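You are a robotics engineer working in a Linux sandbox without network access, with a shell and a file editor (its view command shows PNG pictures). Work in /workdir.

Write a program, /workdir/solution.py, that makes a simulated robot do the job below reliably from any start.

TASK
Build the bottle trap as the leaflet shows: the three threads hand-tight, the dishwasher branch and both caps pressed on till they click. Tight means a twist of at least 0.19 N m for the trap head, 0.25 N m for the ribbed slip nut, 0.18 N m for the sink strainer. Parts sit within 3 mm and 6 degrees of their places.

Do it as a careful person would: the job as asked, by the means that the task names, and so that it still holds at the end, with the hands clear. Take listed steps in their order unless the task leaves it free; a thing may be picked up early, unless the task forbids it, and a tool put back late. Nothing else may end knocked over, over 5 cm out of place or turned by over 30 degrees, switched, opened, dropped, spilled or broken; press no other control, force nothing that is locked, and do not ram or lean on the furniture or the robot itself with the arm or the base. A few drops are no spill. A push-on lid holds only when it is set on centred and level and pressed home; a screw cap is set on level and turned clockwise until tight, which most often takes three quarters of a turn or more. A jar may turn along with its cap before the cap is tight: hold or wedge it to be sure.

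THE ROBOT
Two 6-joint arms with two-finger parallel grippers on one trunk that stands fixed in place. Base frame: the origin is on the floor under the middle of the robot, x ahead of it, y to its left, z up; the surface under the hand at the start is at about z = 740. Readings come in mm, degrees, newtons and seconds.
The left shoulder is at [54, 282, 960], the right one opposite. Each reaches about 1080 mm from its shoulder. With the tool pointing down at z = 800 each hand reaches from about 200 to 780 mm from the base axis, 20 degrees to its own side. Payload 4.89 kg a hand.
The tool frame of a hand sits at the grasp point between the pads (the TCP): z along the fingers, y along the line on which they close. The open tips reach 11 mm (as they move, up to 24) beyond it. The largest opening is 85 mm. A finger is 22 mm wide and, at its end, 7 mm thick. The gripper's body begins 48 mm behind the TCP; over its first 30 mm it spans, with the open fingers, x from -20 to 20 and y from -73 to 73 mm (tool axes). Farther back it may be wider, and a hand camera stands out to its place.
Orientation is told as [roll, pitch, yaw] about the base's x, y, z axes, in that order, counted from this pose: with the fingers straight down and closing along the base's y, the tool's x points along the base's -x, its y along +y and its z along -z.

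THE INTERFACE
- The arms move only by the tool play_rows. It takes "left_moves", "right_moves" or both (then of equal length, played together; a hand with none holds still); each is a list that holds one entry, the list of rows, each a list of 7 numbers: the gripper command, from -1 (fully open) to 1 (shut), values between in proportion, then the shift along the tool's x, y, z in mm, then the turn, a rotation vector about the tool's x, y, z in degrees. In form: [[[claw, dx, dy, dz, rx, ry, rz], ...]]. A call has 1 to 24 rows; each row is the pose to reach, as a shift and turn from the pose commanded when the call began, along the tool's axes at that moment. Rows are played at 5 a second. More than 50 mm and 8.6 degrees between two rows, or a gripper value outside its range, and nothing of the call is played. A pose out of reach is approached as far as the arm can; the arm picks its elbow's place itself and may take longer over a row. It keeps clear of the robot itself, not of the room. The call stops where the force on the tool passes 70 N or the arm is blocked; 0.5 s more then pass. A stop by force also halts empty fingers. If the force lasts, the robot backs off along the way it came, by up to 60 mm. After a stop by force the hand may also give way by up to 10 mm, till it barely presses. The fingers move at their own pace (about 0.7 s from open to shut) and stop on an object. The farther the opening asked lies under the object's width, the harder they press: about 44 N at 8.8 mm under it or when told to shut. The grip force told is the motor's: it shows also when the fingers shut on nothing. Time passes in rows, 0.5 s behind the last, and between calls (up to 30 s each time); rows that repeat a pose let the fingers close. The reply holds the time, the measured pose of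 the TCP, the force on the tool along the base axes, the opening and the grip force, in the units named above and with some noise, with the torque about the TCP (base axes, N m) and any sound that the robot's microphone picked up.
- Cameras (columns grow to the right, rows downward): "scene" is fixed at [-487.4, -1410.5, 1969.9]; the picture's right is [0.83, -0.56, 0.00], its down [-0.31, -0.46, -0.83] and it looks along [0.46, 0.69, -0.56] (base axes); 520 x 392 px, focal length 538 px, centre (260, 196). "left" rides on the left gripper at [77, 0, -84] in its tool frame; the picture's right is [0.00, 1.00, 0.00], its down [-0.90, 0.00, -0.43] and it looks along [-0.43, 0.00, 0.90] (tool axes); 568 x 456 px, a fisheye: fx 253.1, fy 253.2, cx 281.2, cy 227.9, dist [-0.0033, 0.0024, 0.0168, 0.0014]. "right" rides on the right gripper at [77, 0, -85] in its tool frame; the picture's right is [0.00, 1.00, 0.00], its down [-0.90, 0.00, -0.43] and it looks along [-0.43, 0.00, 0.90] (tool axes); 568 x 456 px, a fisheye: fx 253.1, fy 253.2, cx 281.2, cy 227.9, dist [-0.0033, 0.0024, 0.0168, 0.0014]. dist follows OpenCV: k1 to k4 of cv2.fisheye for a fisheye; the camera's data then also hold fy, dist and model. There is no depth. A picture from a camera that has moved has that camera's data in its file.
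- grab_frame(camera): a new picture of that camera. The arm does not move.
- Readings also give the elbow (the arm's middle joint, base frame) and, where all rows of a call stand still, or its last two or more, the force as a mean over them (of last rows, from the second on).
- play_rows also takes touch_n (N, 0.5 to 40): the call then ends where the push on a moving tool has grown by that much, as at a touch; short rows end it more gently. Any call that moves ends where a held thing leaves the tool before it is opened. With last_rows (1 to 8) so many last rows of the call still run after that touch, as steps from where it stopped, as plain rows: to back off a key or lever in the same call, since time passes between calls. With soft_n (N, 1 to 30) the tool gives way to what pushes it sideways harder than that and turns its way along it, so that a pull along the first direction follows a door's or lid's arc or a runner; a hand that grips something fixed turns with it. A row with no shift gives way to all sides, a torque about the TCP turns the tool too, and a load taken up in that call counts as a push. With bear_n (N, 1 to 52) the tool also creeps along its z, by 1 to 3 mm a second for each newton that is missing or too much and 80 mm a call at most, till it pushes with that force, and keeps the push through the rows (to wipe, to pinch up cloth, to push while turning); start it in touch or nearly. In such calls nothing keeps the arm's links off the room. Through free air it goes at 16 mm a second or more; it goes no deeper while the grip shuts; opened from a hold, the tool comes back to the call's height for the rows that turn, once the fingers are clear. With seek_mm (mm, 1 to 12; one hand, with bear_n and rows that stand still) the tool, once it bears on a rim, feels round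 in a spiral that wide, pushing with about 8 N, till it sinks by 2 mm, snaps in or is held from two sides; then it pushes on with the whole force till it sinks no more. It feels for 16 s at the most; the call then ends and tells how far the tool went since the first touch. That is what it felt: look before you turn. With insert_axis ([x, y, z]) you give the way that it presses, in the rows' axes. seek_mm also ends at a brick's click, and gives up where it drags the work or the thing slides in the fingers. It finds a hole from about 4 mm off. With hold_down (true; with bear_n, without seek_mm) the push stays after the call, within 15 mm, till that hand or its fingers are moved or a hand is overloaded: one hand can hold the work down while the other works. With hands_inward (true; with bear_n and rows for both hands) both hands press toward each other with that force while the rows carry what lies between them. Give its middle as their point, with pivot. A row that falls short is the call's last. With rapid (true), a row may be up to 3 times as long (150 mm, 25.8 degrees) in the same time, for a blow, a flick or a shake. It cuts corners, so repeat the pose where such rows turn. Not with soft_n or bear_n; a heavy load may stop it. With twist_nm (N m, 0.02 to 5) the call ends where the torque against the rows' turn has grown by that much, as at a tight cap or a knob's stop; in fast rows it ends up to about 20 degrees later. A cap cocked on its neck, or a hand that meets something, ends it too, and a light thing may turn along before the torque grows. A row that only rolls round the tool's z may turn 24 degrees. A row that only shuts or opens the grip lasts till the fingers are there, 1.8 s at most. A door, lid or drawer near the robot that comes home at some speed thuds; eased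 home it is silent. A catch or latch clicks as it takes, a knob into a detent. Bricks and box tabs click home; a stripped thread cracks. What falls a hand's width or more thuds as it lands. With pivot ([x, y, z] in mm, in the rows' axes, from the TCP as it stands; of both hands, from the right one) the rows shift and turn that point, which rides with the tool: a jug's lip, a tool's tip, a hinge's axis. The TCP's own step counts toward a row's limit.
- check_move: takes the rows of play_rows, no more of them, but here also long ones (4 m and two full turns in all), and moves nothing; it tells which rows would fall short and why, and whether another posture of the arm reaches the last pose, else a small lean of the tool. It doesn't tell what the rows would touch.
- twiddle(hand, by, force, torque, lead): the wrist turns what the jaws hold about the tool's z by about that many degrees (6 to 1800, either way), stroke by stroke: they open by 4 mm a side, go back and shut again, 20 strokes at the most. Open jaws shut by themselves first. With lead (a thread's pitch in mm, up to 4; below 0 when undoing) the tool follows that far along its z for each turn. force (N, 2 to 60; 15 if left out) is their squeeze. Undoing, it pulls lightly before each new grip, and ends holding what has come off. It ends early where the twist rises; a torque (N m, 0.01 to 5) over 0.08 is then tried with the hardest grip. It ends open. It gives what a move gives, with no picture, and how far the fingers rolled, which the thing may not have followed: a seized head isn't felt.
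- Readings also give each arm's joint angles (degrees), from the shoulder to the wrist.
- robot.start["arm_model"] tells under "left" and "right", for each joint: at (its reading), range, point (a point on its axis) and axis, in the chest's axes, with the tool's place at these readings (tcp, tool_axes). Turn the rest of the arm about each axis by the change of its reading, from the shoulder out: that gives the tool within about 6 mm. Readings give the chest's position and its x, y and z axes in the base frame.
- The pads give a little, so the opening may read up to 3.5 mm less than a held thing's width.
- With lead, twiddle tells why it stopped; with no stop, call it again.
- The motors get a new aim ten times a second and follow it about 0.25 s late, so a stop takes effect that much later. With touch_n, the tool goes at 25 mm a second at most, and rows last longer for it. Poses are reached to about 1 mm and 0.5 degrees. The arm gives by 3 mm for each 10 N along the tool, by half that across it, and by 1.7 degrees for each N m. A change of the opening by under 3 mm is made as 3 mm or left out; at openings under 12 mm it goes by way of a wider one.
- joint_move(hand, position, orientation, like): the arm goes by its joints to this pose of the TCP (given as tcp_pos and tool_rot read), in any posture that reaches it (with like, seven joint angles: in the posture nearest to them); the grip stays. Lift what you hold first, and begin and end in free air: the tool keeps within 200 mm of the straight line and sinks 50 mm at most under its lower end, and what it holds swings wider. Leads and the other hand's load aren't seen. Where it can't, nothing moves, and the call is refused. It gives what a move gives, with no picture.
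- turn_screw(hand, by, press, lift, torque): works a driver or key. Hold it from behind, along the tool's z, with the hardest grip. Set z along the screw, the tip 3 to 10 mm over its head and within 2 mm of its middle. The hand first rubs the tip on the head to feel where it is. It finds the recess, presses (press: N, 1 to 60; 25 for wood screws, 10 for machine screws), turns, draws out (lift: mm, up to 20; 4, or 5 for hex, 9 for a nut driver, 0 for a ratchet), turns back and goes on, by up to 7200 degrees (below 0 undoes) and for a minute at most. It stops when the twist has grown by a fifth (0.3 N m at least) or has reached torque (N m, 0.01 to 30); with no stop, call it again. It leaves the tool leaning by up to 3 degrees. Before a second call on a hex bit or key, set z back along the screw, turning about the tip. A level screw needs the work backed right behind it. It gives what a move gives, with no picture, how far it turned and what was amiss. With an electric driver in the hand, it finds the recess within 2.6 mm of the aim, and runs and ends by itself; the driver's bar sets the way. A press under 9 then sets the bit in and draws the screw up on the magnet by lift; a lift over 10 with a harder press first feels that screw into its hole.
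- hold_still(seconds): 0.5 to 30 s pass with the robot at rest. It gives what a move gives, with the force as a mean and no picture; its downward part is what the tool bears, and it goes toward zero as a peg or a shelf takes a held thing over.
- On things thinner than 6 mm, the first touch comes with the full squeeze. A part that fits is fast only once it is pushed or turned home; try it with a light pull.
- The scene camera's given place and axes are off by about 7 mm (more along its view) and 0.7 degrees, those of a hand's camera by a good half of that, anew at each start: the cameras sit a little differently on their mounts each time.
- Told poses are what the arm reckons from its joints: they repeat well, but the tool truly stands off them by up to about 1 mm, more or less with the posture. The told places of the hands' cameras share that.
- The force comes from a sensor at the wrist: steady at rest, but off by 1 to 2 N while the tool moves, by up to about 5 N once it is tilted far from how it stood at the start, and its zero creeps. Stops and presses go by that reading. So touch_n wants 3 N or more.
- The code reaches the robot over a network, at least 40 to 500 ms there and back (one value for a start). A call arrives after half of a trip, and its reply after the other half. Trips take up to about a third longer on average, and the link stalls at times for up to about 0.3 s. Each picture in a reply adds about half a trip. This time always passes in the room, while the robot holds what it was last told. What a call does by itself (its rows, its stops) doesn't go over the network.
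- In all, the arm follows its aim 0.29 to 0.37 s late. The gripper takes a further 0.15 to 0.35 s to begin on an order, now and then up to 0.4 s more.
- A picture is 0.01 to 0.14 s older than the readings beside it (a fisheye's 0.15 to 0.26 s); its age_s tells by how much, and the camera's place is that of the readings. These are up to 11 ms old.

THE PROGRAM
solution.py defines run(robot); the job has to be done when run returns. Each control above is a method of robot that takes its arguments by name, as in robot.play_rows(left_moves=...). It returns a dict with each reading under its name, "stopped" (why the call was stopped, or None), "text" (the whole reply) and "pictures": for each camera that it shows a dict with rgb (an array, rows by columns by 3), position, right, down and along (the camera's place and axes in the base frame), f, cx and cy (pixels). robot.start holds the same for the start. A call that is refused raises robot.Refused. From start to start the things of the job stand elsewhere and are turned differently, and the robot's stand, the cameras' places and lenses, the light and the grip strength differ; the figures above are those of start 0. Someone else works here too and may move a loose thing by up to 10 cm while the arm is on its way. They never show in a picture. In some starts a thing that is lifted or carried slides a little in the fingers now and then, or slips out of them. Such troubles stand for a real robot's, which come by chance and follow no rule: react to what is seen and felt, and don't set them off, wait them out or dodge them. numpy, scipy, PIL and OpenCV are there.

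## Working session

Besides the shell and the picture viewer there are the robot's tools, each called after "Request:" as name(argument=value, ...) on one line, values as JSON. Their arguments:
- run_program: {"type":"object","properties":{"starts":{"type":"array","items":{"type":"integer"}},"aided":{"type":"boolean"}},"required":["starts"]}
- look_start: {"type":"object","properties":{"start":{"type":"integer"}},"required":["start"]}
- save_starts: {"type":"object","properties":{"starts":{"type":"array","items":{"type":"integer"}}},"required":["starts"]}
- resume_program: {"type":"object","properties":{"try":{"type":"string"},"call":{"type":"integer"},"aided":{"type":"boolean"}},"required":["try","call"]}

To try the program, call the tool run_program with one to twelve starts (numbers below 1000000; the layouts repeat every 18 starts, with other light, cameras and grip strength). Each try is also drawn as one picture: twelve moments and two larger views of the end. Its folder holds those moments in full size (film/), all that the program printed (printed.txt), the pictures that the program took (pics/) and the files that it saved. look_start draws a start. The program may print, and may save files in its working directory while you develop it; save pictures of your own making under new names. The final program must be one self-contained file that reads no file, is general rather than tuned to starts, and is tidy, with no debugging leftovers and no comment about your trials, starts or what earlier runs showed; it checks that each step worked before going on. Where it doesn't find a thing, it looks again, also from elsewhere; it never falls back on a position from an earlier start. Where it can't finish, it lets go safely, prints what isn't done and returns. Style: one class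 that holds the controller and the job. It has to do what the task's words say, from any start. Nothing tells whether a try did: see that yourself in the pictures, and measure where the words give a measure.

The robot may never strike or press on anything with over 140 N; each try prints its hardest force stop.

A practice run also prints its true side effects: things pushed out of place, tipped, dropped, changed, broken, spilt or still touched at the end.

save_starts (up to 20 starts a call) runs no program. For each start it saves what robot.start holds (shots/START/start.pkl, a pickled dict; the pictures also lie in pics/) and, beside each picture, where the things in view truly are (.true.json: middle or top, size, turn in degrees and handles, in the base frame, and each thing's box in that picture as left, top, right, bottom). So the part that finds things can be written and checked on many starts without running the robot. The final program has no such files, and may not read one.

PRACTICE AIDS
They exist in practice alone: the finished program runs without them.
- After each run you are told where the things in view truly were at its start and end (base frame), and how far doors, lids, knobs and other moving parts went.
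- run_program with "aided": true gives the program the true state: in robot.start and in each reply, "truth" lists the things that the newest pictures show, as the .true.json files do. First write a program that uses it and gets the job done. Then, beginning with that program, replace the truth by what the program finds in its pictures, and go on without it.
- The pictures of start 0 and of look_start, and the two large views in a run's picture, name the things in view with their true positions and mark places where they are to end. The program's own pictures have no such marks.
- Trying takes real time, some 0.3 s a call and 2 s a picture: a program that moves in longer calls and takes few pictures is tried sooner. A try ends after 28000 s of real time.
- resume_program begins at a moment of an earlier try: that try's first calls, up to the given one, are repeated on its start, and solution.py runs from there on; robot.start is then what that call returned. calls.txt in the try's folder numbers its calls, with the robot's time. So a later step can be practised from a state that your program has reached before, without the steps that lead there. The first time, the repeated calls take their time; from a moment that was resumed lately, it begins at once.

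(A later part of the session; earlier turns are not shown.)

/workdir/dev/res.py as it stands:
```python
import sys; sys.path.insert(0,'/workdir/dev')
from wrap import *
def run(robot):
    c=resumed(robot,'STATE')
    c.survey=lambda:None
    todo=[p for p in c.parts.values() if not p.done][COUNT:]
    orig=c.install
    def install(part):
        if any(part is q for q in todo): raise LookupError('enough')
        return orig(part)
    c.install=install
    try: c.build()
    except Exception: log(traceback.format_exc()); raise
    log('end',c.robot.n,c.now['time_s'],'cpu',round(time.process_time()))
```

Request:
run_program(starts=[270,278,279,287,277,281])

```text
start 270: the program ran to its end; ended at 1540 s after 684 calls; force stops 0; side effects: none; picture: runs/038_start270/film.png
truly, at the start (base frame, mm): catch cup middle [507.0, 309.0, 785.0], turned 24.0 degrees; bowl seal middle [445.0, 400.0, 763.0], turned -90.0 degrees; vent float middle [685.0, 401.0, 764.0], turned 49.0 degrees; dip tube middle [540.0, -320.0, 756.0], turned -180.0 degrees; slip washer middle [435.0, 10.0, 764.0], turned -90.0 degrees; strainer gasket middle [535.0, -150.0, 763.0], turned -90.0 degrees; strainer insert middle [606.0, -58.0, 770.0], turned 10.0 degrees; trap head middle [536.0, 435.0, 775.0], turned 105.0 degrees; vent cap middle [631.0, 344.0, 765.0], turned -127.0 degrees; ribbed slip nut middle [417.0, -65.0, 763.0], turned -35.0 degrees; dishwasher branch middle [531.0, -16.0, 779.0], turned 75.0 degrees; spigot cap middle [429.0, -216.0, 750.0], turned -71.0 degrees; sink strainer middle [635.0, 10.0, 772.0], turned -90.0 degrees; leaflet middle [789.0, 150.0, 885.0], turned -90.0 degrees; trap bowl stand middle [585.0, 150.0, 791.0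], turned -90.0 degrees; trap parts board middle [640.0, 150.0, 761.0], turned -90.0 degrees
truly, at the end (base frame, mm): catch cup middle [584.0, 150.0, 807.0], turned -116.0 degrees; dip tube middle [585.0, 151.0, 859.0], turned -106.0 degrees; strainer gasket middle [585.0, 151.0, 972.0], turned -125.0 degrees; strainer insert middle [585.0, 151.0, 996.0], turned 142.0 degrees; trap head middle [585.0, 119.0, 857.0], turned -90.0 degrees; vent cap middle [585.0, 87.0, 893.0], turned -111.0 degrees; ribbed slip nut middle [585.0, 151.0, 896.0], turned -54.0 degrees; dishwasher branch middle [585.0, 171.0, 951.0], turned -91.0 degrees; spigot cap middle [586.0, 207.0, 972.0], turned 64.0 degrees; sink strainer middle [585.0, 151.0, 979.0], turned -129.0 degrees; trap bowl stand middle [585.0, 151.0, 791.0], turned -90.0 degrees
The spigot cap: the fingers met something on the way to it.
The bottle trap is built.

start 278: the program ran to its end; ended at 1578 s after 782 calls; force stops 0; side effects: none; picture: runs/038_start278/film.png
truly, at the start (base frame, mm): catch cup middle [448.0, 160.0, 785.0], turned 123.0 degrees; bowl seal middle [495.0, 300.0, 763.0], turned -90.0 degrees; vent float middle [693.0, 243.0, 764.0], turned -6.0 degrees; dip tube middle [488.0, -336.0, 822.0], turned -49.0 degrees; slip washer middle [485.0, -90.0, 764.0], turned -90.0 degrees; strainer gasket middle [585.0, -250.0, 763.0], turned -90.0 degrees; strainer insert middle [685.0, -170.0, 770.0], turned -90.0 degrees; trap head middle [605.0, 248.0, 775.0], turned 138.0 degrees; vent cap middle [513.0, 373.0, 765.0], turned 101.0 degrees; ribbed slip nut middle [460.0, -180.0, 763.0], turned -135.0 degrees; dishwasher branch middle [549.0, -102.0, 779.0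], turned -90.0 degrees; spigot cap middle [557.0, -328.0, 752.0], turned -173.0 degrees; sink strainer middle [525.0, 0.0, 772.0], turned 140.0 degrees; trap bowl stand middle [635.0, 50.0, 791.0], turned -90.0 degrees; yellow dish towel middle [820.0, -441.0, 769.0], its own corners [[933.0, -494.0, 746.0], [835.0, -449.0, 741.0], [742.0, -393.0, 741.0], [850.0, -379.0, 741.0]], 16% lying open; trap parts board middle [690.0, 50.0, 761.0], turned -90.0 degrees
truly, at the end (base frame, mm): dip tube middle [635.0, 50.0, 859.0], turned -141.0 degrees; slip washer middle [635.0, 50.0, 898.0], turned -75.0 degrees; strainer gasket middle [635.0, 50.0, 972.0], turned -91.0 degrees; strainer insert middle [636.0, 51.0, 996.0], turned 22.0 degrees; trap head middle [635.0, 19.0, 857.0], turned -89.0 degrees; vent cap middle [636.0, -14.0, 893.0], turned -19.0 degrees; ribbed slip nut middle [635.0, 50.0, 896.0], turned -36.0 degrees; dishwasher branch middle [635.0, 71.0, 951.0], turned -89.0 degrees; spigot cap middle [634.0, 106.0, 972.0], turned -136.0 degrees; sink strainer middle [635.0, 50.0, 979.0], turned 5.0 degrees
The bowl seal: it has slid in the fingers.
The bowl seal: it did not come up with the hand.
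The bottle trap is built.

start 279: the program ran to its end; ended at 1771 s after 755 calls; force stops 0; side effects: none; picture: runs/038_start279/film.png
truly, at the start (base frame, mm): catch cup middle [697.0, 123.0, 785.0], turned 177.0 degrees; bowl seal middle [645.0, 250.0, 763.0], turned -90.0 degrees; vent float middle [881.0, 235.0, 764.0], turned -167.0 degrees; dip tube middle [813.0, -453.0, 756.0], turned -179.0 degrees; slip washer middle [635.0, -140.0, 764.0], turned -90.0 degrees; strainer gasket middle [735.0, -300.0, 763.0], turned -90.0 degrees; strainer insert middle [821.0, -212.0, 770.0], turned 47.0 degrees; trap head middle [795.0, 167.0, 775.0], turned -13.0 degrees; vent cap middle [817.0, 328.0, 765.0], turned -85.0 degrees; ribbed slip nut middle [627.0, -244.0, 763.0], turned -112.0 degrees; dishwasher branch middle [735.0, -189.0, 779.0], turned -90.0 degrees; spigot cap middle [656.0, -343.0, 762.0], turned 114.0 degrees; sink strainer middle [835.0, -140.0, 772.0], turned -90.0 degrees; trap bowl stand middle [785.0, 0.0, 791.0], turned -90.0 degrees; trap parts board middle [840.0, 0.0, 761.0], turned -90.0 degrees
truly, at the end (base frame, mm): dip tube middle [786.0, 0.0, 859.0], turned -130.0 degrees; strainer gasket middle [786.0, 0.0, 972.0], turned 109.0 degrees; strainer insert middle [786.0, -1.0, 996.0], turned 110.0 degrees; trap head middle [789.0, -31.0, 857.0], turned -83.0 degrees; vent cap middle [793.0, -63.0, 893.0], turned -97.0 degrees; ribbed slip nut middle [785.0, 0.0, 896.0], turned -26.0 degrees; dishwasher branch middle [786.0, 20.0, 951.0], turned -91.0 degrees; spigot cap middle [787.0, 56.0, 972.0], turned -131.0 degrees; sink strainer middle [786.0, 0.0, 979.0], turned 42.0 degrees
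The bottle trap is built.

start 287: the program ran to its end; ended at 1626 s after 866 calls; force stops 0; side effects: none; picture: runs/038_start287/film.png
truly, at the start (base frame, mm): catch cup middle [568.0, 183.0, 785.0], turned 66.0 degrees; bowl seal middle [595.0, 400.0, 763.0], turned -90.0 degrees; vent float middle [823.0, 386.0, 764.0], turned 60.0 degrees; dip tube middle [768.0, -189.0, 834.0], turned 31.0 degrees; slip washer middle [585.0, 10.0, 764.0], turned -90.0 degrees; strainer gasket middle [685.0, -150.0, 763.0], turned -90.0 degrees; strainer insert middle [565.0, 96.0, 770.0], turned -117.0 degrees; trap head middle [759.0, 424.0, 775.0], turned -96.0 degrees; vent cap middle [718.0, 516.0, 758.0], turned -12.0 degrees; ribbed slip nut middle [601.0, -72.0, 763.0], turned 4.0 degrees; dishwasher branch middle [685.0, -40.0, 779.0], turned -90.0 degrees; spigot cap middle [536.0, -183.0, 762.0], turned -155.0 degrees; sink strainer middle [780.0, 25.0, 772.0], turned -116.0 degrees; trap bowl stand middle [735.0, 150.0, 791.0], turned -90.0 degrees; trap parts board middle [790.0, 150.0, 761.0], turned -90.0 degrees; leaflet middle [939.0, 150.0, 885.0], turned -90.0 degrees
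truly, at the end (base frame, mm): dip tube middle [736.0, 150.0, 859.0], turned 136.0 degrees; strainer gasket middle [735.0, 150.0, 972.0], turned -97.0 degrees; strainer insert middle [737.0, 150.0, 997.0], turned -137.0 degrees; trap head middle [737.0, 119.0, 857.0], turned -87.0 degrees; vent cap middle [739.0, 86.0, 893.0], turned -31.0 degrees; ribbed slip nut middle [735.0, 150.0, 896.0], turned -150.0 degrees; dishwasher branch middle [736.0, 170.0, 951.0], turned -92.0 degrees; spigot cap middle [737.0, 206.0, 972.0], turned 118.0 degrees; sink strainer middle [736.0, 150.0, 979.0], turned -42.0 degrees
The vent cap: it does not go on to its seat.
The vent cap: it slipped out of the fingers.
The bottle trap is built.

start 277: the program ran to its end; ended at 1516 s after 811 calls; force stops 0; side effects: none; picture: runs/038_start277/film.png
truly, at the start (base frame, mm): catch cup middle [589.0, 54.0, 785.0], turned -16.0 degrees; bowl seal middle [545.0, 200.0, 763.0], turned -90.0 degrees; vent float middle [756.0, 185.0, 764.0], turned 21.0 degrees; dip tube middle [637.0, -447.0, 822.0], turned 134.0 degrees; slip washer middle [535.0, -190.0, 764.0], turned -90.0 degrees; strainer gasket middle [635.0, -350.0, 763.0], turned -90.0 degrees; strainer insert middle [735.0, -270.0, 770.0], turned -90.0 degrees; trap head middle [645.0, 199.0, 789.0], turned -90.0 degrees; vent cap middle [658.0, 358.0, 753.0], turned 106.0 degrees; ribbed slip nut middle [567.0, -275.0, 763.0], turned -90.0 degrees; dishwasher branch middle [635.0, -240.0, 779.0], turned -90.0 degrees; spigot cap middle [547.0, -425.0, 752.0], turned -174.0 degrees; sink strainer middle [731.0, -180.0, 772.0], turned -147.0 degrees; yellow dish towel middle [870.0, -541.0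, 769.0], its own corners [[983.0, -594.0, 746.0], [885.0, -549.0, 741.0], [792.0, -493.0, 741.0], [900.0, -479.0, 741.0]], 16% lying open; trap bowl stand middle [685.0, -50.0, 791.0], turned -90.0 degrees; trap parts board middle [740.0, -50.0, 761.0], turned -90.0 degrees
truly, at the end (base frame, mm): dip tube middle [685.0, -50.0, 859.0], turned -97.0 degrees; slip washer middle [685.0, -50.0, 898.0], turned -104.0 degrees; strainer gasket middle [685.0, -50.0, 972.0], turned 154.0 degrees; strainer insert middle [686.0, -49.0, 996.0], turned 19.0 degrees; trap head middle [685.0, -82.0, 857.0], turned -90.0 degrees; vent cap middle [685.0, -114.0, 893.0], turned 98.0 degrees; ribbed slip nut middle [685.0, -50.0, 896.0], turned -4.0 degrees; dishwasher branch middle [685.0, -29.0, 951.0], turned -90.0 degrees; spigot cap middle [685.0, 7.0, 972.0], turned -136.0 degrees; sink strainer middle [685.0, -49.0, 979.0], turned 177.0 degrees
The vent cap: it slipped out of the fingers.
The dishwasher branch: it has slid in the fingers.
The dishwasher branch: it has slid in the fingers.
The bottle trap is built.

start 281: the program ran to its end; ended at 1340 s after 704 calls; force stops 0; side effects: none; picture: runs/038_start281/film.png
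truly, at the start (base frame, mm): catch cup middle [512.0, 156.0, 785.0], turned 28.0 degrees; bowl seal middle [545.0, 250.0, 763.0], turned -90.0 degrees; vent float middle [768.0, 189.0, 764.0], turned 172.0 degrees; dip tube middle [601.0, -370.0, 822.0], turned 114.0 degrees; slip washer middle [535.0, -140.0, 764.0], turned -90.0 degrees; strainer gasket middle [635.0, -300.0, 763.0], turned -90.0 degrees; strainer insert middle [735.0, -220.0, 770.0], turned -90.0 degrees; trap head middle [666.0, 176.0, 775.0], turned -65.0 degrees; vent cap middle [651.0, 380.0, 755.0], turned 0.0 degrees; ribbed slip nut middle [544.0, -240.0, 763.0], turned -126.0 degrees; dishwasher branch middle [635.0, -190.0, 779.0], turned -90.0 degrees; spigot cap middle [496.0, -373.0, 750.0], turned -62.0 degrees; sink strainer middle [735.0, -140.0, 772.0], turned -90.0 degrees; trap bowl stand middle [685.0, 0.0, 791.0], turned -90.0 degrees; trap parts board middle [740.0, 0.0, 761.0], turned -90.0 degrees; leaflet middle [889.0, 0.0, 885.0], turned -90.0 degrees
truly, at the end (base frame, mm): dip tube middle [685.0, 1.0, 859.0], turned -96.0 degrees; slip washer middle [685.0, 1.0, 898.0], turned -27.0 degrees; strainer gasket middle [686.0, 1.0, 972.0], turned -86.0 degrees; strainer insert middle [686.0, 1.0, 996.0], turned -90.0 degrees; trap head middle [686.0, -31.0, 857.0], turned -90.0 degrees; vent cap middle [686.0, -64.0, 893.0], turned -103.0 degrees; ribbed slip nut middle [685.0, 0.0, 896.0], turned -160.0 degrees; dishwasher branch middle [686.0, 21.0, 951.0], turned -92.0 degrees; spigot cap middle [687.0, 57.0, 972.0], turned -127.0 degrees; sink strainer middle [685.0, 1.0, 979.0], turned -76.0 degrees
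The bottle trap is built.
```

```bash
cd /workdir && grep -n "def turn_home" -A48 solution.py && grep -n "turn_home" solution.py && ls runs/038_start279 && grep -n -i "twiddle\|twist" runs/038_start279/calls.txt | head -40
```

```text
1477:    def turn_home(self, head):
1478-        """Turns the tight head on if its side pipe stands short of its place. Returns whether there was no need to."""
1479-        short = wrap(bearing(head.R[:, 0]) - bearing(self.seat(head)[1][:, 0]))
1480-        if short < 1.8:
1481-            return True
1482-        head.grip = BODY_GRIP
1483-        self.take_again(head, [])
1484-        self.stay(head.hand, bear_n=8)
1485-        self.roll(head.hand, short + 2.5, 1, bear_n=8, twist_nm=0.55)
1486-        self.let_go(head.hand)
1487-        self.inspect(head)
1488-        return False
1489-
1490-    def take_off(self, part):
1491-        part.done, part.pressed = False, 0
1492-        if part.on:
1493-            self.take_again(part, self.inspect(part)[0])
1494-            if part.threaded:
1495-                self.unscrew(part)
1496-            part.fast = False
1497-            self.lift_off(part)
1498-            self.set_aside(part.hand)
1499-        return True
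1500-
1501-    def turn_tube_over(self):
1502-        """The branch clicks on to only one end of the tube: goes back to that step, to do it with the other end up."""
1503-        print("The branch does not click: the tube is taken out to be turned over.")
1504-        for name in ("dishwasher branch", "ribbed slip nut", "slip washer", "dip tube"):
1505-            if not self.persist(self.parts[name], self.take_off, 5):
1506-                raise RuntimeError(f"the {name} would not come off")
1507-        tube = self.parts["dip tube"]
1508-        tube.last.p, tube.last.R = self.end_over_end(tube, tube.last)
1509-
1510-    def move_away(self, part):
1511-        self.fetch(part, make_room=False)
1512-        self.set_aside(part.hand)
1513-        return True
1514-
1515-    def make_room(self):
1516-        """Moves loose parts away from where the growing trap would be in the way of taking them."""
1517-        order = list(self.parts.values())
1518-        for i, part in enumerate(order):
1519-            if part.p is None or part.done or part.ring or apart(part.p, self.stand.p) > 190:
1520-                continue
1521-            self.planned = [placed(earlier.rods, *self.seat(earlier)) for earlier in order[:i] if not earlier.done]
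1522-            swept = skin(placed(part.rods, part.p, part.R))
1523-            in_the_way = ((apart(swept, self.stand.p) < 105) & (swept[:, 2] > BOARD + 70)).any()
1524-            blocked = tilt(part.R) < 40 and not self.top_grasp(part, room=8)
1525-            self.planned = []
1477:    def turn_home(self, head):
1539:                    self.persist(part, self.turn_home, 3)
calls.txt
film
film.png
pics
printed.txt
solution.py
```

View /workdir/runs/038_start279/film.png

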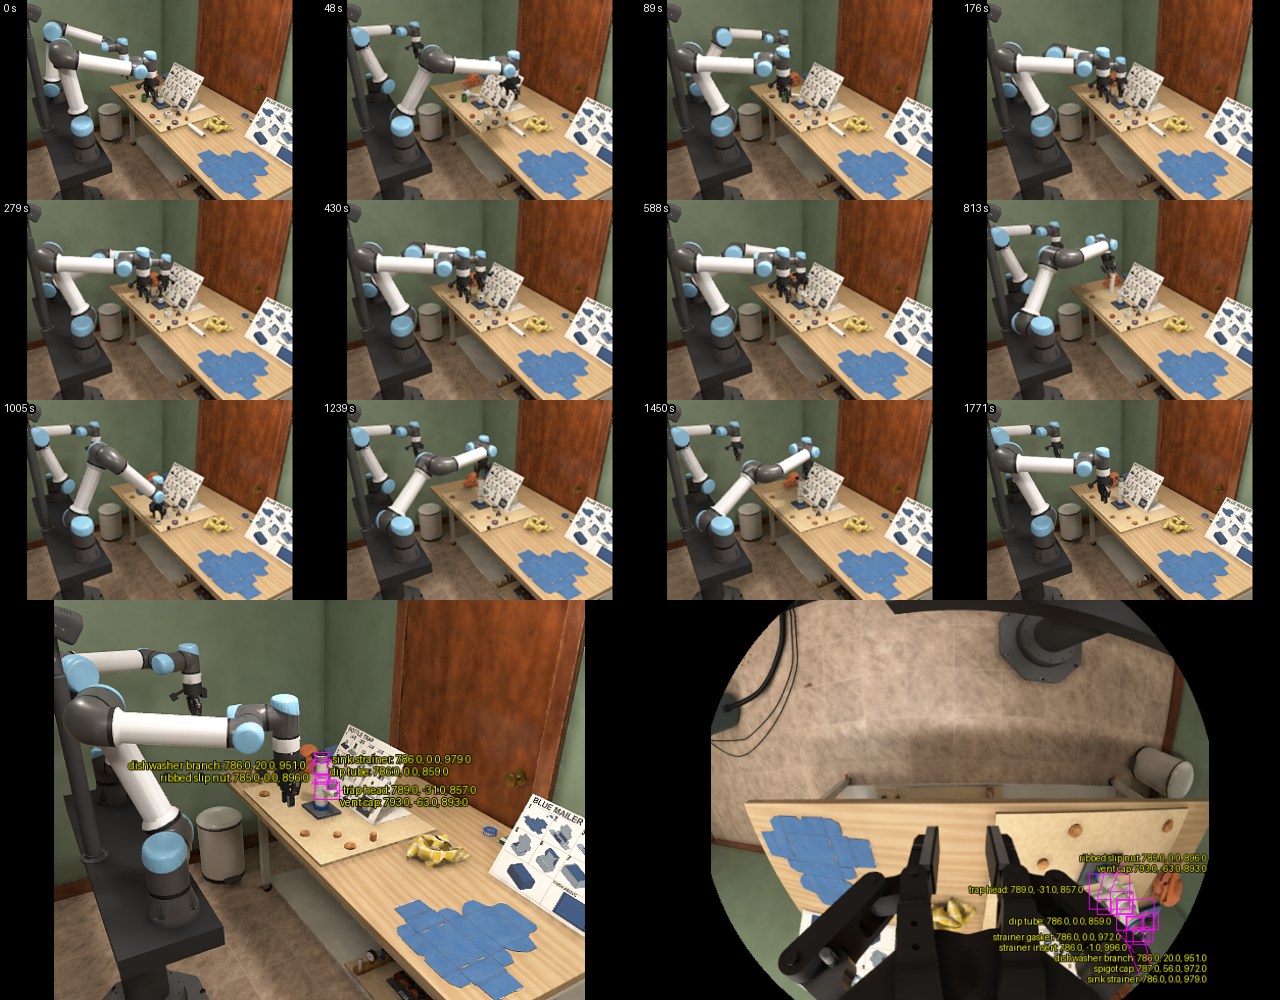

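```bash
cd /workdir && head -5 runs/038_start279/calls.txt | cut -c1-220; wc -l runs/038_start279/calls.txt; ls runs/038_start279/pics | wc -l; sed -n 1526,1567p solution.py; grep -n "def persist" -A22 solution.py; grep -n "def inspect" -A32 solution.py
```

```text
1 3.4 s play_rows
2 5.5 s play_rows
3 10.5 s play_rows
4 12.0 s play_rows
5 12.4 s grab_frame
755 runs/038_start279/calls.txt
226
            if in_the_way or blocked:
                self.persist(part, self.move_away, 4)

    def assemble(self):
        """Goes through the steps of the leaflet that are not done yet. Returns the part that would not go on, if any."""
        for part in self.parts.values():
            if not part.done:
                if part.name == "trap head":
                    self.make_room()
                self.persist(part, self.install, 10)
                if not part.done:
                    return part
                if part.name == "trap head":
                    self.persist(part, self.turn_home, 3)
        return None

    def build(self):
        try:
            self.survey()
            for part in self.parts.values():
                able = self.mount_poses(part.hand, part, self.load(part, self.axial_grasp(part)))
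                part.fitter = part.hand if able else OTHER[part.hand]
            stuck = self.assemble()
            if stuck is self.parts["dishwasher branch"] and stuck.pressed > 1:
                self.turn_tube_over()
                self.assemble()
        except (RuntimeError, LookupError, self.robot.Refused) as trouble:
            print(f"Stopped: {trouble}.")
        for hand in SIDES:
            try:
                if self.held[hand]:
                    self.set_aside(hand)
                if self.stand.p is not None:
                    self.park(hand)
            except RuntimeError as trouble:
                print(f"The {hand} hand stays where it is: {trouble}.")
        left = [name for name, part in self.parts.items() if not part.done]
        print("Not done: " + ", ".join(left) + "." if left else "The bottle trap is built.")


def run(robot):
    TrapBuilder(robot).build()
1432:    def persist(self, part, step, tries):
1433-        """Tries a step with a part till it tells that it is done, recovering from each mishap. Returns whether it is."""
1434-        mishap = False
1435-        for _ in range(tries):
1436-            try:
1437-                if mishap:
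1438-                    self.recover(part)
1439-                mishap = False
1440-                if step(part):
1441-                    return True
1442-            except RuntimeError as trouble:
1443-                print(f"The {part.name}: {trouble}.")
1444-                mishap = True
1445-        self.recover(part)
1446-        return False
1447-
1448-    def install(self, part):
1449-        """One step of the leaflet, from wherever the part is. Returns whether that is settled: it is seen to be done,
1450-        or it is the branch and goes home without a click."""
1451-        if not part.on:
1452-            self.sounds = ""
1453-            self.fetch(part)
1454-            self.put_on(part)
1391:    def inspect(self, part):
1392-        """Looks for the part on the trap. Returns the pictures and whether it is home."""
1393-        seat, R = self.seat(part)
1394-        views = self.look_at(part.hand, seat + part.rods[:, 5].max() * UP, elevation=50, near=165)
1395-        others, poses = self.things(part.name), []
1396-        part.fast |= part.way == "press" and "snap" in self.sounds
1397-        for rise in [0] if part.aim is not None and part.fast else np.arange(0, part.heights[0] - part.heights[2] + 9, 4):
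1398-            for yaw in [0] if part.aim is None else range(-6, 16, 3) if part.fast else range(0, 360, 8):
1399-                pose = self.fit(part, seat + rise * UP, turn(UP, yaw) @ R, views, [3, 3, 2, 3, 3, 6], others, shift=3)
1400-                pose.tint = self.tint(part, pose, views, others)
1401-                pose.quality = pose.support + 0.5 * min(pose.tint, 0.3) + 0.15 * (rise == 0) + 0.12 * (abs(wrap(yaw)) < 18)
1402-                poses.append(pose)
1403-        best = max(poses, key=lambda pose: pose.quality)
1404-        if not (part.threaded or part.fast) and (best.support < 0.3 or best.tint < -0.2):
1405-            part.on, part.p = False, None
1406-            raise RuntimeError("it is not on the trap")
1407-        part.p, part.R = best.p, best.R
1408-        home = apart(best.p + best.R[:, 2] * part.grip[0], seat) < 4 and abs(best.p[2] - seat[2]) < 2.8 and tilt(best.R) < 5
1409-        if home:
1410-            level = self.fit(part, at_height(best.p, seat[2]), swing(best.R[:, 2], UP) @ best.R, views,
1411-                             [3, 3, 0.1, 0.01, 0.01, 3], others, shift=1)
1412-            part.p, part.R = level.p, level.R
1413-        elif part.fast:
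1414-            part.p, part.R = seat, R
1415-        return views, part.fast if part.way in ("screw", "press") else home
1416-
1417-    def recover(self, part):
1418-        """After a mishap: the hands come away from the work, and a part still held is put down safely."""
1419-        for hand in SIDES:
1420-            self.aim[hand], held = self.pose(hand), self.held[hand]
1421-            if held and not part.threaded and self.gripping(hand):
1422-                if part.on:
1423-                    self.lift_off(part)
```

```bash
cd /workdir && cat dev/src/8_mount.py
```

```text
    # ---------------------------------------------------------------- putting a part on

    def host(self, part):
        return self.parts.get(part.host[0], self.stand)

    def seat(self, part):
        """A part's pose when it is home: over its host as that was measured, or as it will stand."""
        host = self.host(part)
        p, R = (host.p, host.R) if host is self.stand or host.done else self.seat(host)
        p = p + R @ [part.host[1], 0, BOARD + part.heights[0] - p[2]]
        return at_height(p, BOARD + part.heights[2]), self.stand.R @ turn(UP, part.aim or 0)

    def mount_poses(self, hand, part, load):
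        """Tool poses, beside and above the seat, from which to put on a part that is held so: the best first."""
        seat, upright = self.seat(part)
        options = []
        for yaw in range(0, 360, 15) if part.aim is None else [0]:
            R = turn(UP, yaw) @ upright @ load.R.T
            home, points = seat - R @ load.p, hand_points(part.grip[1] + 10) @ R.T
            above = home + (part.heights[0] - part.heights[2] + 16) * UP
            beside = above - 40 * unit(at_height(R[:, 0], 0))
            if self.reachable(hand, (home, R), (above + 4 * UP, R), (beside + 10 * UP, R)):
                room = self.clearance((points + home)[points[:, 2] > points[:, 2].min() + 15], part.name)
                roll = self.joints(hand, home, R)[5] * -SIDES[hand]
                options.append((min(room, 10) - abs(roll + 100 * (part.way == "screw")) / 60, beside, R))
        return [option[1:] for option in sorted(options, key=lambda option: -option[0])]

    def hover(self, part):
        hand = part.hand
        for p, R in self.mount_poses(hand, part, self.held[hand]):
            while self.clearance(self.body(hand) @ R.T + p) < 9:
                p = p + 3 * UP
            if self.route(hand, p, R):
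                return self.travel(hand, p, R)
        raise RuntimeError("its seat is out of reach")

    def line_up(self, part):
        """Measures the held part and its seat in one picture, which cancels the camera's own error. Returns the seat."""
        held, host, view = self.held[part.hand], self.host(part), self.snap(part.hand)
        p, R, give = view.tcp + view.R @ held.p, view.R @ held.R, 2 if part.rods[0, 5] > 100 else 0.01
        pose = self.fit(part, p, R, [view], [5, 1.5, 0.05, give, give, 2], shift=7, axes=view.R)
        askew = self.fit(part, p, R, [view], [5, 1.5, 0.5, 1, 8, 2], shift=7, axes=view.R)
        if askew.support > pose.support + 0.08 and angle(askew.R[:, 2], R[:, 2]) > 3:
            pose = askew
        if pose.support < 0.3 or part.ring and self.tint(part, pose, [view], ()) < -0.35:
            raise RuntimeError("it does not show in the hand as it was taken")
        held.p, held.R = (pose.p - view.tcp) @ view.R, view.R.T @ pose.R
        if angle(held.R[:, 2], -UP) > 3 or apart(held.p + held.R[:, 2] * part.grip[0], 0 * UP) > (2.6 if part.way == "screw" else 5):
            raise RuntimeError("it has slid in the fingers")
        others = self.things(host.name)[host is self.stand:] + [placed(part.rods, pose.p, pose.R)]
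        for shift in (2, 8):
            pose = self.fit(host, host.p, host.R, [view], [shift, shift, 0.05, 0.01, 0.01, 1], others, shift=shift)
            if pose.support > 0.5 - shift / 50:
                host.p, host.R = pose.p, pose.R
                return self.seat(part)[0]
        raise RuntimeError("its seat is not to be seen")

    def base_height(self, hand):
        """Of the held part's lower end over the board."""
        p, R = self.pose(hand)
        return (p + R @ self.held[hand].p)[2] - BOARD

    def lower(self, part, seat):
        """Lowers the part on to its seat by touch. Where it catches on a rim, it lifts it and tries a little aside."""
        hand, held = part.hand, self.held[part.hand]
        entry, bears, home = part.heights
        R = self.seat(part)[1] @ held.R.T if part.aim is not None else \
            swing(self.aim[hand][1] @ held.R[:, 2], UP) @ self.aim[hand][1]
        last = home + 1.3 + max(0, tip(part.grip[1]) - held.p[2]) if part.way == "soft" else bears - 4
        heights = np.r_[np.arange(entry + 4, entry - 5, -2), np.arange(entry - 8, bears + 6, -5), np.arange(bears + 5, last, -2)]
        heights = np.r_[np.unique(heights[heights > last])[::-1], last, last]
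        origin = at_height(seat, BOARD) - R @ held.p
        self.go(hand, origin + max(entry + 16, self.base_height(hand)) * UP, R, step=15)
        part.on = True
        for nudge in NUDGES:
            self.go(hand, origin + nudge + (entry + 7) * UP, R, step=5)
            touched = self.follow(hand, [(origin + nudge + z * UP, R) for z in heights], touch_n=3.5 + 1.5 * nudge.any())
            if not touched or self.base_height(hand) < bears + (8 if part.way == "set" else 3.5):
                return
            self.go(hand, at_height(self.aim[hand][0], origin[2] + entry + 7), step=10)
        raise RuntimeError("it does not go on to its seat")

    def lift_off(self, part):
        """Lifts the held part clear of the trap. If it sticks there, the hand lets go instead."""
        hand = part.hand
        rise = part.heights[0] + 18 - self.base_height(hand)
        if rise > 0 and self.shift(hand, rise * UP, step=4, touch_n=6):
            self.shift(hand, 0.3 * self.force(hand)[2] * UP)
            self.let_go(hand)
            raise RuntimeError("it sticks on the trap")
        part.on = part.threaded = False

    def push_home(self, hand, limit, depth):
        """Pushes down step by step till something clicks, the force reaches the limit or the hand has sunk by depth."""
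        floor = self.pose(hand)[0][2] - depth
        for _ in range(16):
            if "snap" in self.sounds or self.force(hand)[2] > limit or self.pose(hand)[0][2] < floor:
                break
            self.shift(hand, -2 * UP)
        self.shift(hand, 0.3 * max(0, self.force(hand)[2]) * UP)

    def tamp(self, part, gap, yaw, limit=0):
        """Presses on the top of a part with the fingertips, this far apart: lightly, or up to a limit."""
        hand, top = part.hand, self.seat(part)[0] + (part.rods[:3, 5].max() + tip(gap)) * UP
        self.gap[hand] = gap
        self.travel(hand, top + 25 * UP, down(yaw))
        self.go(hand, top + 8 * UP, step=5, touch_n=5) or self.go(hand, top - 6 * UP, step=1.5, touch_n=4)
        if limit and self.pose(hand)[0][2] < top[2] + 4:
            self.push_home(hand, limit, 6)
            part.pressed += 1
            self.gap[hand] = gap + 6
        self.go(hand, top + 25 * UP, step=10)

    def press(self, part):
        """Presses a cap or the branch home from above."""
        yaw = bearing(-self.mount_poses(part.hand, part, self.load(part, self.axial_grasp(part)))[0][1][:, 0])
        self.tamp(part, 0 if part.aim is None else 37, yaw, 45)

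    def brace(self, hand):
        """Holds the branch against turning, from the side."""
        branch, (point, yaw, lean, opening, gap) = self.parts["dishwasher branch"], BRACES[hand]
        R = down(bearing(branch.R[:, 0]) + yaw, lean)
        p = branch.p + branch.R @ point - 10 * R[:, 2]
        self.gap[hand] = opening
        self.travel(hand, p - 120 * R[:, 2] + 30 * UP, R)
        self.go(hand, p - 50 * R[:, 2], step=20)
        if self.go(hand, p, step=5, touch_n=5):
            raise RuntimeError("the holding hand met something")
        self.grip(hand, gap)

    def regrip(self, part, p, roll):
        """Takes a new hold of a threaded part, with the tool at p and the wrist turned to this roll."""
        hand, width, R = part.hand, part.grip[1], self.aim[part.hand][1]
        self.grip(hand, width + 12)
        self.go(hand, p, swing(R[:, 2], -UP) @ R)
        self.roll(hand, roll - self.wrist_roll(hand), 24)
        self.go(hand, p)
        self.grip(hand, width - 10)

    def unscrew(self, part):
        start = self.pose(part.hand)[0]
        for stroke in range(4):
            self.regrip(part, start + 1.7 * stroke * UP, ROLL_LIMIT)
            self.roll(part.hand, -2 * ROLL_LIMIT, 8, bear_n=3)
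        self.regrip(part, start + 6 * UP, 0)

    def screw(self, part):
        """Turns the part clockwise, stroke by stroke, till it seats, then slowly to the twist that makes it tight."""
        hand, helper = part.hand, part.name == "sink strainer" and OTHER[part.hand]
        start, turned = self.pose(hand)[0], 0
        travel = self.base_height(hand) - part.heights[2]

        def regrip(roll):
            self.regrip(part, start - min(turned / 180, travel) * UP, roll)

        def stroke(degrees, rate, push, twist):
            before = self.wrist_roll(hand)
            self.stay(hand, bear_n=push)
            stopped = self.roll(hand, min(degrees, ROLL_LIMIT - before), rate, bear_n=push, twist_nm=twist)
            return self.wrist_roll(hand) - before, bool(stopped and "torque" in stopped)

        if helper:
            self.brace(helper)
        part.threaded = True
        while not part.fast and turned < 1500:
            if self.wrist_roll(hand) > ROLL_LIMIT - 30:
                regrip(-ROLL_LIMIT)
            more, stiff = stroke(990 - turned, 8, 8, 0.15) if turned < 960 else stroke(90, 3, 10, 0.1)
            turned += max(more, 5)
            if stiff:
                regrip(min(self.wrist_roll(hand) - 1, 90))
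                more, part.fast = stroke(36, 1, 13, part.twist)
                turned += max(more, 5)
        self.let_go(hand)
        if helper:
            self.let_go(helper, back=120)
            self.park(helper)

    def put_on(self, part):
        hand = part.hand
        self.hover(part)
        self.lower(part, self.line_up(part))
        if part.way == "screw":
            return self.screw(part)
        if part.way == "press":
            self.push_home(hand, 30, 4)
        self.let_go(hand, back=max(30, round(part.heights[0] - part.heights[2] - part.grip[0]) + 20))
        if part.way == "press" and "snap" not in self.sounds:
            self.press(part)
        if part.name == "strainer gasket":
            for way in (0, 70):
                self.tamp(part, 36, bearing(self.host(part).R[:, 0]) - way)
```

```bash
cd /workdir && cat dev/stub.py && cat dev/wrap.py && cat dev/res.sh
```

```text
import sys; sys.path.insert(0,'/workdir/dev')
from wrap import run
"""dev wrapper: logs truth next to the estimates, keeps pictures and state"""
import os,pickle,time,traceback,copy,numpy as np,sys
import sol
from sol import *
LOG=open('log.txt','w')
def log(*a): print(*a,file=LOG,flush=True)
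sol.print=lambda *a:(log('!!',*a),print(*a))
def f(v,n=1): return ','.join(f'{x:.{n}f}' for x in np.ravel(v))
class Spy:
    def __init__(s,r): s.r=r; s.start=r.start; s.Refused=r.Refused; s.n=0; s.T={}
    def __getattr__(s,k):
        def call(**a):
            o=getattr(s.r,k)(**a); s.n+=1; s.T.update({t['name']:t for t in o.get('truth') or []})
            if o.get('stopped') and 'as much as was asked' not in o['stopped'] and 'torque grew' not in o['stopped']: log('   STOP',s.n,o['stopped'][:150])
            if 'heard' in o.get('text','') and 'snap' not in o['text']: log('   HEARD',s.n,o['text'].partition('heard')[2][:30].split('\n')[0])
            return o
        return call
class Dev(TrapBuilder):
    def __init__(s,robot):
        if 'arm_model' not in robot.start: robot.start['arm_model']=pickle.load(open('/workdir/shots/0/start.pkl','rb'))['arm_model']
        super().__init__(Spy(robot)); s.pics=open('pics.pkl','wb'); s.k=0; s.tag=''
    def view(s,hand,picture):
        v=super().view(hand,picture); v.k=s.k; s.k+=1
        fr=[x.name for x in traceback.extract_stack()[-7:-2]]
        pickle.dump(dict(picture,hand=hand,tcp=v.tcp,R=v.R,gap=s.now[hand+'_finger_gap'],T=dict(s.robot.T),tag=s.tag,where=fr,n=s.robot.n,state=s.state()),s.pics); s.pics.flush(); return v
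    def state(s): return copy.deepcopy({k:getattr(s,k) for k in('aim','gap','held','mount','wood','parts','stand')})
    def err(s,part,p=None,R=None):
        t=s.robot.T.get(part.name); p,R=(part.p,part.R) if p is None else (p,R)
        if p is None: return 'none'
        q=rims(part.rods).reshape(-1,3); c=p+R@(q.max(0)+q.min(0))/2
        if not t: return f"c={f(c-at_height(s.stand.p,0),0)} t{tilt(R):.0f} y{bearing(R[:,0]):.0f}"
        return f"err={f(c-t['centre'])} t{tilt(R):.0f}/{t['tilt']}"+(f" y{bearing(R[:,0]):.1f}/{t['yaw']}" if part.aim is not None else '')
    def survey(s):
        super().survey(); log('survey',s.robot.n,'S',f(s.stand.p),f'{bearing(s.stand.R[:,0]):.1f}',*[f(m) for m in s.mount.values()],'missing',[n for n,p in s.parts.items() if p.p is None])
    def persist(s,part,*a):
        s.tag=part.name; pickle.dump(s.state(),open(f'state_{s.robot.n}.pkl','wb')); log(f'== {part.name} call {s.robot.n} pic {s.k} t={s.now["time_s"]}'); return super().persist(part,*a)
    def locate(s,part):
        v=super().locate(part); log(f'  located q={s.q} {s.err(part)}'); return v
    def detect(s,*a,**k):
        o=super().detect(*a,**k); s.q=f'{o[0].score:.2f}+{o[0].support:.2f}' if o else '-'; return o
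    def fit(s,*a,**k):
        o=super().fit(*a,**k); s.sup=getattr(s,'sup',[])[-4:]+[o.support]; return o
    def pinch(s,h): r=super().pinch(h); log(f'   pinch {s.gap[h]:.2f} {r:.2f}'); return r
    def tint(s,*a): s.tn=super().tint(*a); return s.tn
    def close_on(s,part,g):
        try: super().close_on(part,g)
        finally: h=part.hand; log(f"  grip room={g.room:.0f} slant={angle(g.R[:,2],-UP):.0f} w={g.width:.1f} g={s.now[h+'_finger_gap']}/{s.now[h+'_finger_force']} F={f(s.force(h))}")
    def line_up(s,part):
        h=s.held[part.hand]; p0=h.p; q0=s.seat(part)[0]; r=q0; p,R=s.pose(part.hand)
        try: r=super().line_up(part); return r
        finally:
            t=s.robot.T.get(part.name); q=rims(part.rods).reshape(-1,3)
            tr=f" true d={f((t['centre']-p)@R-p0-h.grasp.R.T@(q.max(0)+q.min(0))/2,0)} t{t['tilt']}" if t else ''
            log(f"  lineup held d={f(h.p-p0)} tilt={angle(h.R[:,2],-UP):.1f}{tr} seat d={f((r-q0)[:2])} sup={f(s.sup[-4:],2)} tint={getattr(s,'tn',9):.2f}")
    def follow(s,hand,poses,**o):
        r=super().follow(hand,poses,**o)
        if o.get('touch_n') in (3.5,5.0) and sys._getframe(1).f_code.co_name=='lower': log(f"  lowered z={s.base_height(hand):.1f} want {s.held[hand].part.heights[1]} {'touch' if r else 'free'} F={f(s.force(hand))} {s.sounds[:8].strip()}")
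        return r
    def roll(s,hand,deg,rate,**o):
        a=s.wrist_roll(hand); r=super().roll(hand,deg,rate,**o)
        if o:
            s.tot=getattr(s,'tot',0)+s.wrist_roll(hand)-a
            if r or rate<2: log(f"  stroke {s.wrist_roll(hand)-a:.0f} tot {s.tot:.0f} {'stop' if r else ''} Mz={s.now[hand+'_moment'][2]} z={s.base_height(hand):.1f}")
        return r
    def screw(s,part): s.tot=0; super().screw(part)
    def push_home(s,hand,limit,d):
        r=super().push_home(hand,limit,d); log(f"  push {'snap' in s.sounds} tips={s.pose(hand)[0][2]-tip(s.now[hand+'_finger_gap'])-BOARD:.1f}"); return r
    def put_down(s,hand,place):
        part=s.held[hand].part; super().put_down(hand,place); log('  put down',part.name,f(place.p-s.stand.p,0),f'lean {tilt(place.R):.0f} dz={part.p[2]-place.p[2]:.1f}')
    def inspect(s,part):
        r=super().inspect(part); b=s.best; t=s.robot.T.get(part.name,{})
        log(f"  inspect {r[1]} d={f(b.p-s.seat(part)[0])} t={tilt(b.R):.1f} sup={b.support:.2f} tint={b.tint:.2f} {s.err(part)} {t.get('foot_top_z','')}"); return r
def mx(*a,**k):
    o=max(*a,**k)
    if isinstance(o,Record) and hasattr(o,'tint'): Dev.best=o
    return o
sol.max=mx
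def run(robot):
    c=Dev(robot)
    try: c.build()
    except Exception: log(traceback.format_exc()); raise
    log('end',c.robot.n,c.now['time_s'],'cpu',round(time.process_time()))
def resumed(robot,path):
    c=Dev(robot); st=pickle.load(open('/workdir/runs/'+path,'rb'))
    for n,o in st['parts'].items():
        for k,v in vars(c.parts[n]).items():
            if k in PARTS[n] and k!="hand" or not hasattr(o,k): setattr(o,k,v)
    vars(c).update(st); return c
sed "s#STATE#$1/state_$2.pkl#; s/COUNT/${3:-13}/" /workdir/dev/res.py > /workdir/solution.py
```

```bash
cd /workdir && cp dev/stub.py solution.py && cat dev/res.py
```

```text
import sys; sys.path.insert(0,'/workdir/dev')
from wrap import *
def run(robot):
    c=resumed(robot,'STATE')
    c.survey=lambda:None
    todo=[p for p in c.parts.values() if not p.done][COUNT:]
    orig=c.install
    def install(part):
        if any(part is q for q in todo): raise LookupError('enough')
        return orig(part)
    c.install=install
    try: c.build()
    except Exception: log(traceback.format_exc()); raise
    log('end',c.robot.n,c.now['time_s'],'cpu',round(time.process_time()))
```

Request:
run_program(starts=[279], aided=true)

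```text
start 279: the program ran to its end; ended at 1768 s after 746 calls; force stops 0; side effects: none; picture: runs/039_start279/film.png
truly, at the start (base frame, mm): catch cup middle [697.0, 123.0, 785.0], turned 177.0 degrees; bowl seal middle [645.0, 250.0, 763.0], turned -90.0 degrees; vent float middle [881.0, 235.0, 764.0], turned -167.0 degrees; dip tube middle [813.0, -453.0, 756.0], turned -179.0 degrees; slip washer middle [635.0, -140.0, 764.0], turned -90.0 degrees; strainer gasket middle [735.0, -300.0, 763.0], turned -90.0 degrees; strainer insert middle [821.0, -212.0, 770.0], turned 47.0 degrees; trap head middle [795.0, 167.0, 775.0], turned -13.0 degrees; vent cap middle [817.0, 328.0, 765.0], turned -85.0 degrees; ribbed slip nut middle [627.0, -244.0, 763.0], turned -112.0 degrees; dishwasher branch middle [735.0, -189.0, 779.0], turned -90.0 degrees; spigot cap middle [656.0, -343.0, 762.0], turned 114.0 degrees; sink strainer middle [835.0, -140.0, 772.0], turned -90.0 degrees; trap bowl stand middle [785.0, 0.0, 791.0], turned -90.0 degrees; trap parts board middle [840.0, 0.0, 761.0], turned -90.0 degrees
truly, at the end (base frame, mm): dip tube middle [785.0, 1.0, 859.0], turned -14.0 degrees; strainer gasket middle [785.0, 1.0, 972.0], turned 3.0 degrees; strainer insert middle [785.0, 0.0, 996.0], turned -77.0 degrees; trap head middle [785.0, -31.0, 857.0], turned -90.0 degrees; vent cap middle [785.0, -63.0, 893.0], turned -69.0 degrees; ribbed slip nut middle [785.0, 1.0, 896.0], turned 126.0 degrees; dishwasher branch middle [785.0, 21.0, 951.0], turned -90.0 degrees; spigot cap middle [786.0, 57.0, 972.0], turned -2.0 degrees; sink strainer middle [785.0, 1.0, 979.0], turned -72.0 degrees
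The dip tube: a place is out of reach.
The bottle trap is built.
```

```bash
cd /workdir && cp dev/sol.py solution.py; d=$(ls -d runs/*_start279 | tail -1); echo $d; awk '/^== /{p=($0~/trap head|vent cap|float/)} p' $d/log.txt | cut -c1-200
```

```text
runs/039_start279
== trap head call 129 pic 28 t=284.3
  located q=0.79+0.68 err=0.1,0.4,1.0 t96/96 y-12.5/-13.0
  grip room=19 slant=70 w=40.8 g=40.5/34.8 F=0.7,-0.6,0.7
  put down trap head -15,210,0 lean 0 dz=1.1
  located q=0.65+0.74 err=0.0,-0.9,0.3 t0/0 y-33.1/-33.0
  grip room=20 slant=0 w=40.8 g=40.8/37.0 F=-0.6,-0.7,0.4
  lineup held d=-0.2,0.0,0.0 tilt=0.0 true d=1,0,0 t0 seat d=-0.2,-0.1 sup=0.74,0.80,0.82,0.92 tint=-0.86
  lowered z=74.2 want 74 touch F=-0.5,-1.0,0.7 
  stroke 71 tot 1061 stop Mz=-0.19 z=68.4
  stroke 15 tot 1076 stop Mz=-0.16 z=68.6
  inspect True d=-0.7,0.1,0.3 t=0.4 sup=0.73 tint=0.51 err=0.1,-1.1,0.1 t0/0 y-85.8/-86.0 [820.0, 894.0]
== trap head call 217 pic 37 t=501.7
  grip room=20 slant=0 w=50.8 g=50.8/36.2 F=-0.3,-1.2,0.4
  stroke 5 tot 1081 stop Mz=-0.28 z=67.8
  inspect True d=-0.1,0.3,0.4 t=0.2 sup=0.75 tint=0.57 err=0.2,-1.2,0.1 t0/0 y-90.2/-90.0 [820.0, 894.0]
== vent float call 234 pic 40 t=537.9
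  located q=0.70+0.79 err=0.2,-0.5,0.5 t0/0
  grip room=20 slant=0 w=14.8 g=15.1/27.6 F=0.4,-0.6,0.9
  lineup held d=0.2,-0.7,0.0 tilt=0.0 true d=0,0,1 t0 seat d=0.7,0.2 sup=0.78,0.87,0.87,0.75 tint=0.51
  lowered z=123.7 want 123 touch F=0.6,-1.1,2.1 
  inspect True d=0.2,-0.1,0.6 t=0.7 sup=0.74 tint=0.66 err=0.0,-0.3,0.0 t0/0 [875.0, 899.0]
== vent cap call 264 pic 46 t=604.6
  located q=0.70+0.73 err=0.1,-0.4,0.8 t0/0
  grip room=20 slant=0 w=30.8 g=30.8/34.1 F=0.8,-1.1,1.2
  lineup held d=-0.6,-0.3,-0.0 tilt=0.0 true d=-1,0,1 t0 seat d=-0.2,0.0 sup=0.68,0.77,0.78,0.72 tint=-0.69
  lowered z=130.0 want 129.7 touch F=0.0,-0.8,1.1 
  push True tips=141.9
  inspect True d=-0.5,-0.1,1.1 t=0.2 sup=0.69 tint=0.84 err=0.1,-0.6,0.1 t0/0 [880.0, 906.0]
```

```bash
cd /workdir && for r in 038_start279 038_start287 039_start279; do echo $r; awk '$1>=195 && $1<=262 {printf "%s:%s%s ", $1, int($2), ($4=="grab_frame"?"G":($4=="play_rows"?"":$4))}' runs/$r/calls.txt; echo; done; ls runs/038_start279/pics | sed -n 55,110p | tr '\n' ' '; cat runs/038_start279/printed.txt
```

```text
038_start279
195:443 196:449 197:452 198:453 199:460 200:462 201:463 202:465 203:466 204:468 205:470 206:476 207:478 208:480 209:482 210:484 211:486 212:486G 213:491 214:493 215:493G 216:499 217:501 218:501G 219:503 220:506 221:508 222:509 223:513 224:515 225:517 226:519 227:520 228:522 229:522G 230:528 231:529 232:530G 233:536 234:538 235:538G 236:540 237:543 238:545 239:547 240:548 241:550 242:552 243:554 244:556 245:557 246:558G 247:563 248:565 249:565G 250:572 251:573 252:574G 253:576 254:578 255:580 256:582 257:583 258:585 259:587 260:589 261:591 262:593 
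038_start287
195:358 196:358G 197:360 198:362 199:364 200:366 201:367 202:371 203:372 204:372G 205:374 206:376 207:379 208:380 209:383 210:384 211:386 212:388 213:390 214:391 215:393 216:394 217:399 218:404 219:406 220:407 221:409 222:411 223:413 224:414 225:415 226:420 227:425 228:427 229:428 230:430 231:433 232:434 233:435 234:437 235:442 236:444 237:445 238:451 239:453 240:454 241:455 242:456 243:458 244:459 245:467 246:469 247:471 248:472 249:474 250:475 251:476 252:476G 253:481 254:482 255:483G 256:488 257:489 258:489G 259:490 260:493 261:494 262:495 
039_start279
195:448 196:450 197:451 198:457 199:460 200:461 201:467 202:469 203:471 204:472 205:474 206:476 207:478 208:485 209:487 210:489 211:490 212:492 213:494 214:494G 215:500 216:501 217:502G 218:508 219:509 220:510G 221:512 222:515 223:516 224:518 225:521 226:523 227:525 228:527 229:528 230:530 231:530G 232:536 233:537 234:538G 235:545 236:546 237:547G 238:552 239:554 240:554G 241:557 242:559 243:559G 244:561 245:564 246:566 247:568 248:570 249:576 250:578 251:579 252:580G 253:582 254:584 255:588 256:590 257:591 258:593 259:595 260:597 261:597G 262:603 
154_left.json 154_left.png 158_left.json 158_left.png 161_left.json 161_left.png 165_left.json 165_left.png 168_left.json 168_left.png 184_left.json 184_left.png 187_left.json 187_left.png 191_left.json 191_left.png 200_left.json 200_left.png 252_left.json 252_left.png 255_left.json 255_left.png 258_left.json 258_left.png 270_left.json 270_left.png 273_left.json 273_left.png 277_left.json 277_left.png 288_left.json 288_left.png 292_left.json 292_left.png 295_left.json 295_left.png 307_left.json 307_left.png 310_left.json 310_left.png 316_left.json 316_left.png 321_left.json 321_left.png 324_left.json 324_left.png 332_left.json 332_left.png 342_left.json 342_left.png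 345_left.json 345_left.png 349_left.json 349_left.png 352_left.json 352_left.png The bottle trap is built.
```

```bash
cd /workdir && grep grab runs/038_start279/calls.txt | awk '{printf "%s:%d ", $1, $2}' | cut -c1-700; echo; ls runs/038_start279/pics | grep png | head -70 | tr '\n' ' '; awk '{print $4}' runs/038_start279/calls.txt | sort | uniq -c; cat runs/038_start279/pics/252_left.json | head -c 700; grep -n "def roll" -A22 solution.py; grep -n "def take_again" -A16 solution.py; grep -n "BODY_GRIP" solution.py
```

```text
5:12 10:21 14:28 17:33 20:38 23:43 26:48 30:59 35:68 39:75 42:79 45:85 48:90 51:95 55:134 58:141 61:146 70:166 79:185 82:192 85:201 88:208 91:214 116:257 125:273 128:280 131:287 134:294 137:303 151:336 154:344 157:350 165:367 212:486 215:493 218:501 229:522 232:530 235:538 246:558 249:565 252:574 263:593 266:600 272:614 276:624 279:628 287:647 296:664 299:672 303:681 306:689 309:694 317:712 334:744 337:751 343:768 346:775 351:795 366:834 370:844 373:850 381:869 391:892 395:905 401:928 404:936 407:941 415:960 424:979 428:988 432:999 435:1007 438:1012 447:1032 495:1153 498:1161 501:1170 505:1182 509:1194 517:1212 533:1241 536:1248 540:1259 543:1266 546:1273 563:1317 566:1324 569:1329 578:1351 

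000_left.png 000_right.png 000_scene.png 007_right.png 013_right.png 018_right.png 022_right.png 026_right.png 030_right.png 034_right.png 039_left.png 045_left.png 050_left.png 054_left.png 058_left.png 062_left.png 066_left.png 072_left.png 076_left.png 079_left.png 091_left.png 101_left.png 105_left.png 109_left.png 112_left.png 116_left.png 144_left.png 154_left.png 158_left.png 161_left.png 165_left.png 168_left.png 184_left.png 187_left.png 191_left.png 200_left.png 252_left.png 255_left.png 258_left.png 270_left.png 273_left.png 277_left.png 288_left.png 292_left.png 295_left.png 307_left.png 310_left.png 316_left.png 321_left.png 324_left.png 332_left.png 342_left.png 345_left.png 349_left.png 352_left.png 356_left.png 364_left.png 382_left.png 385_left.png 391_right.png 395_right.png 400_right.png 416_right.png 420_right.png 423_right.png 432_right.png 442_right.png 447_right.png 453_right.png 456_right.png     110 grab_frame
    645 play_rows
{"position": [838.1, 91.8, 1020.1], "right": [0.8716, -0.4901, -0.0003], "down": [-0.4214, -0.7496, 0.5103], "along": [-0.2503, -0.4447, -0.86], "f": 253.1, "cx": 281.2, "cy": 227.9, "fy": 253.2, "dist": [-0.0033, 0.0024, 0.0168, 0.0014], "model": "fisheye", "age_s": 0.214}407:    def roll(self, hand, degrees, rate, **options):
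408-        """Turns clockwise about the tool's axis, by at most rate degrees a row."""
409-        (p, R), n = self.aim[hand], int(np.ceil(abs(degrees) / rate))
410-        poses = [(p, R @ turn(UP, degrees * (i + 1) / n)) for i in range(n)]
411-        rows = min(24, int(175 / rate))
412-        for i in range(0, n, rows):
413-            stopped = self.play(hand, [(self.aim[hand][0], Q) for _, Q in poses[i:i + rows]], **options)
414-            if stopped:
415-                return stopped
416-        return None
417-
418-    def grip(self, hand, gap):
419-        self.gap[hand] = min(gap, 85)
420-        self.stay(hand)
421-        return self.now[hand + "_finger_gap"]
422-
423-    # ---------------------------------------------------------------- seeing
424-
425-    def snap(self, hand):
426-        self.stay(hand)
427-        return self.view(hand, self.robot.grab_frame(camera=hand)["pictures"][hand])
428-
429-    def view(self, hand, picture):
1470:    def take_again(self, part, views):
1471-        """Takes hold of a part that sits on the trap."""
1472-        grasp = self.top_grasp(part)
1473-        if not grasp:
1474-            raise RuntimeError("there is no room to take it")
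1475-        self.take(part, grasp, views)
1476-
1477-    def turn_home(self, head):
1478-        """Turns the tight head on if its side pipe stands short of its place. Returns whether there was no need to."""
1479-        short = wrap(bearing(head.R[:, 0]) - bearing(self.seat(head)[1][:, 0]))
1480-        if short < 1.8:
1481-            return True
1482-        head.grip = BODY_GRIP
1483-        self.take_again(head, [])
1484-        self.stay(head.hand, bear_n=8)
1485-        self.roll(head.hand, short + 2.5, 1, bear_n=8, twist_nm=0.55)
1486-        self.let_go(head.hand)
266:BODY_GRIP = (44, 50.8, 10)
1482:        head.grip = BODY_GRIP
```

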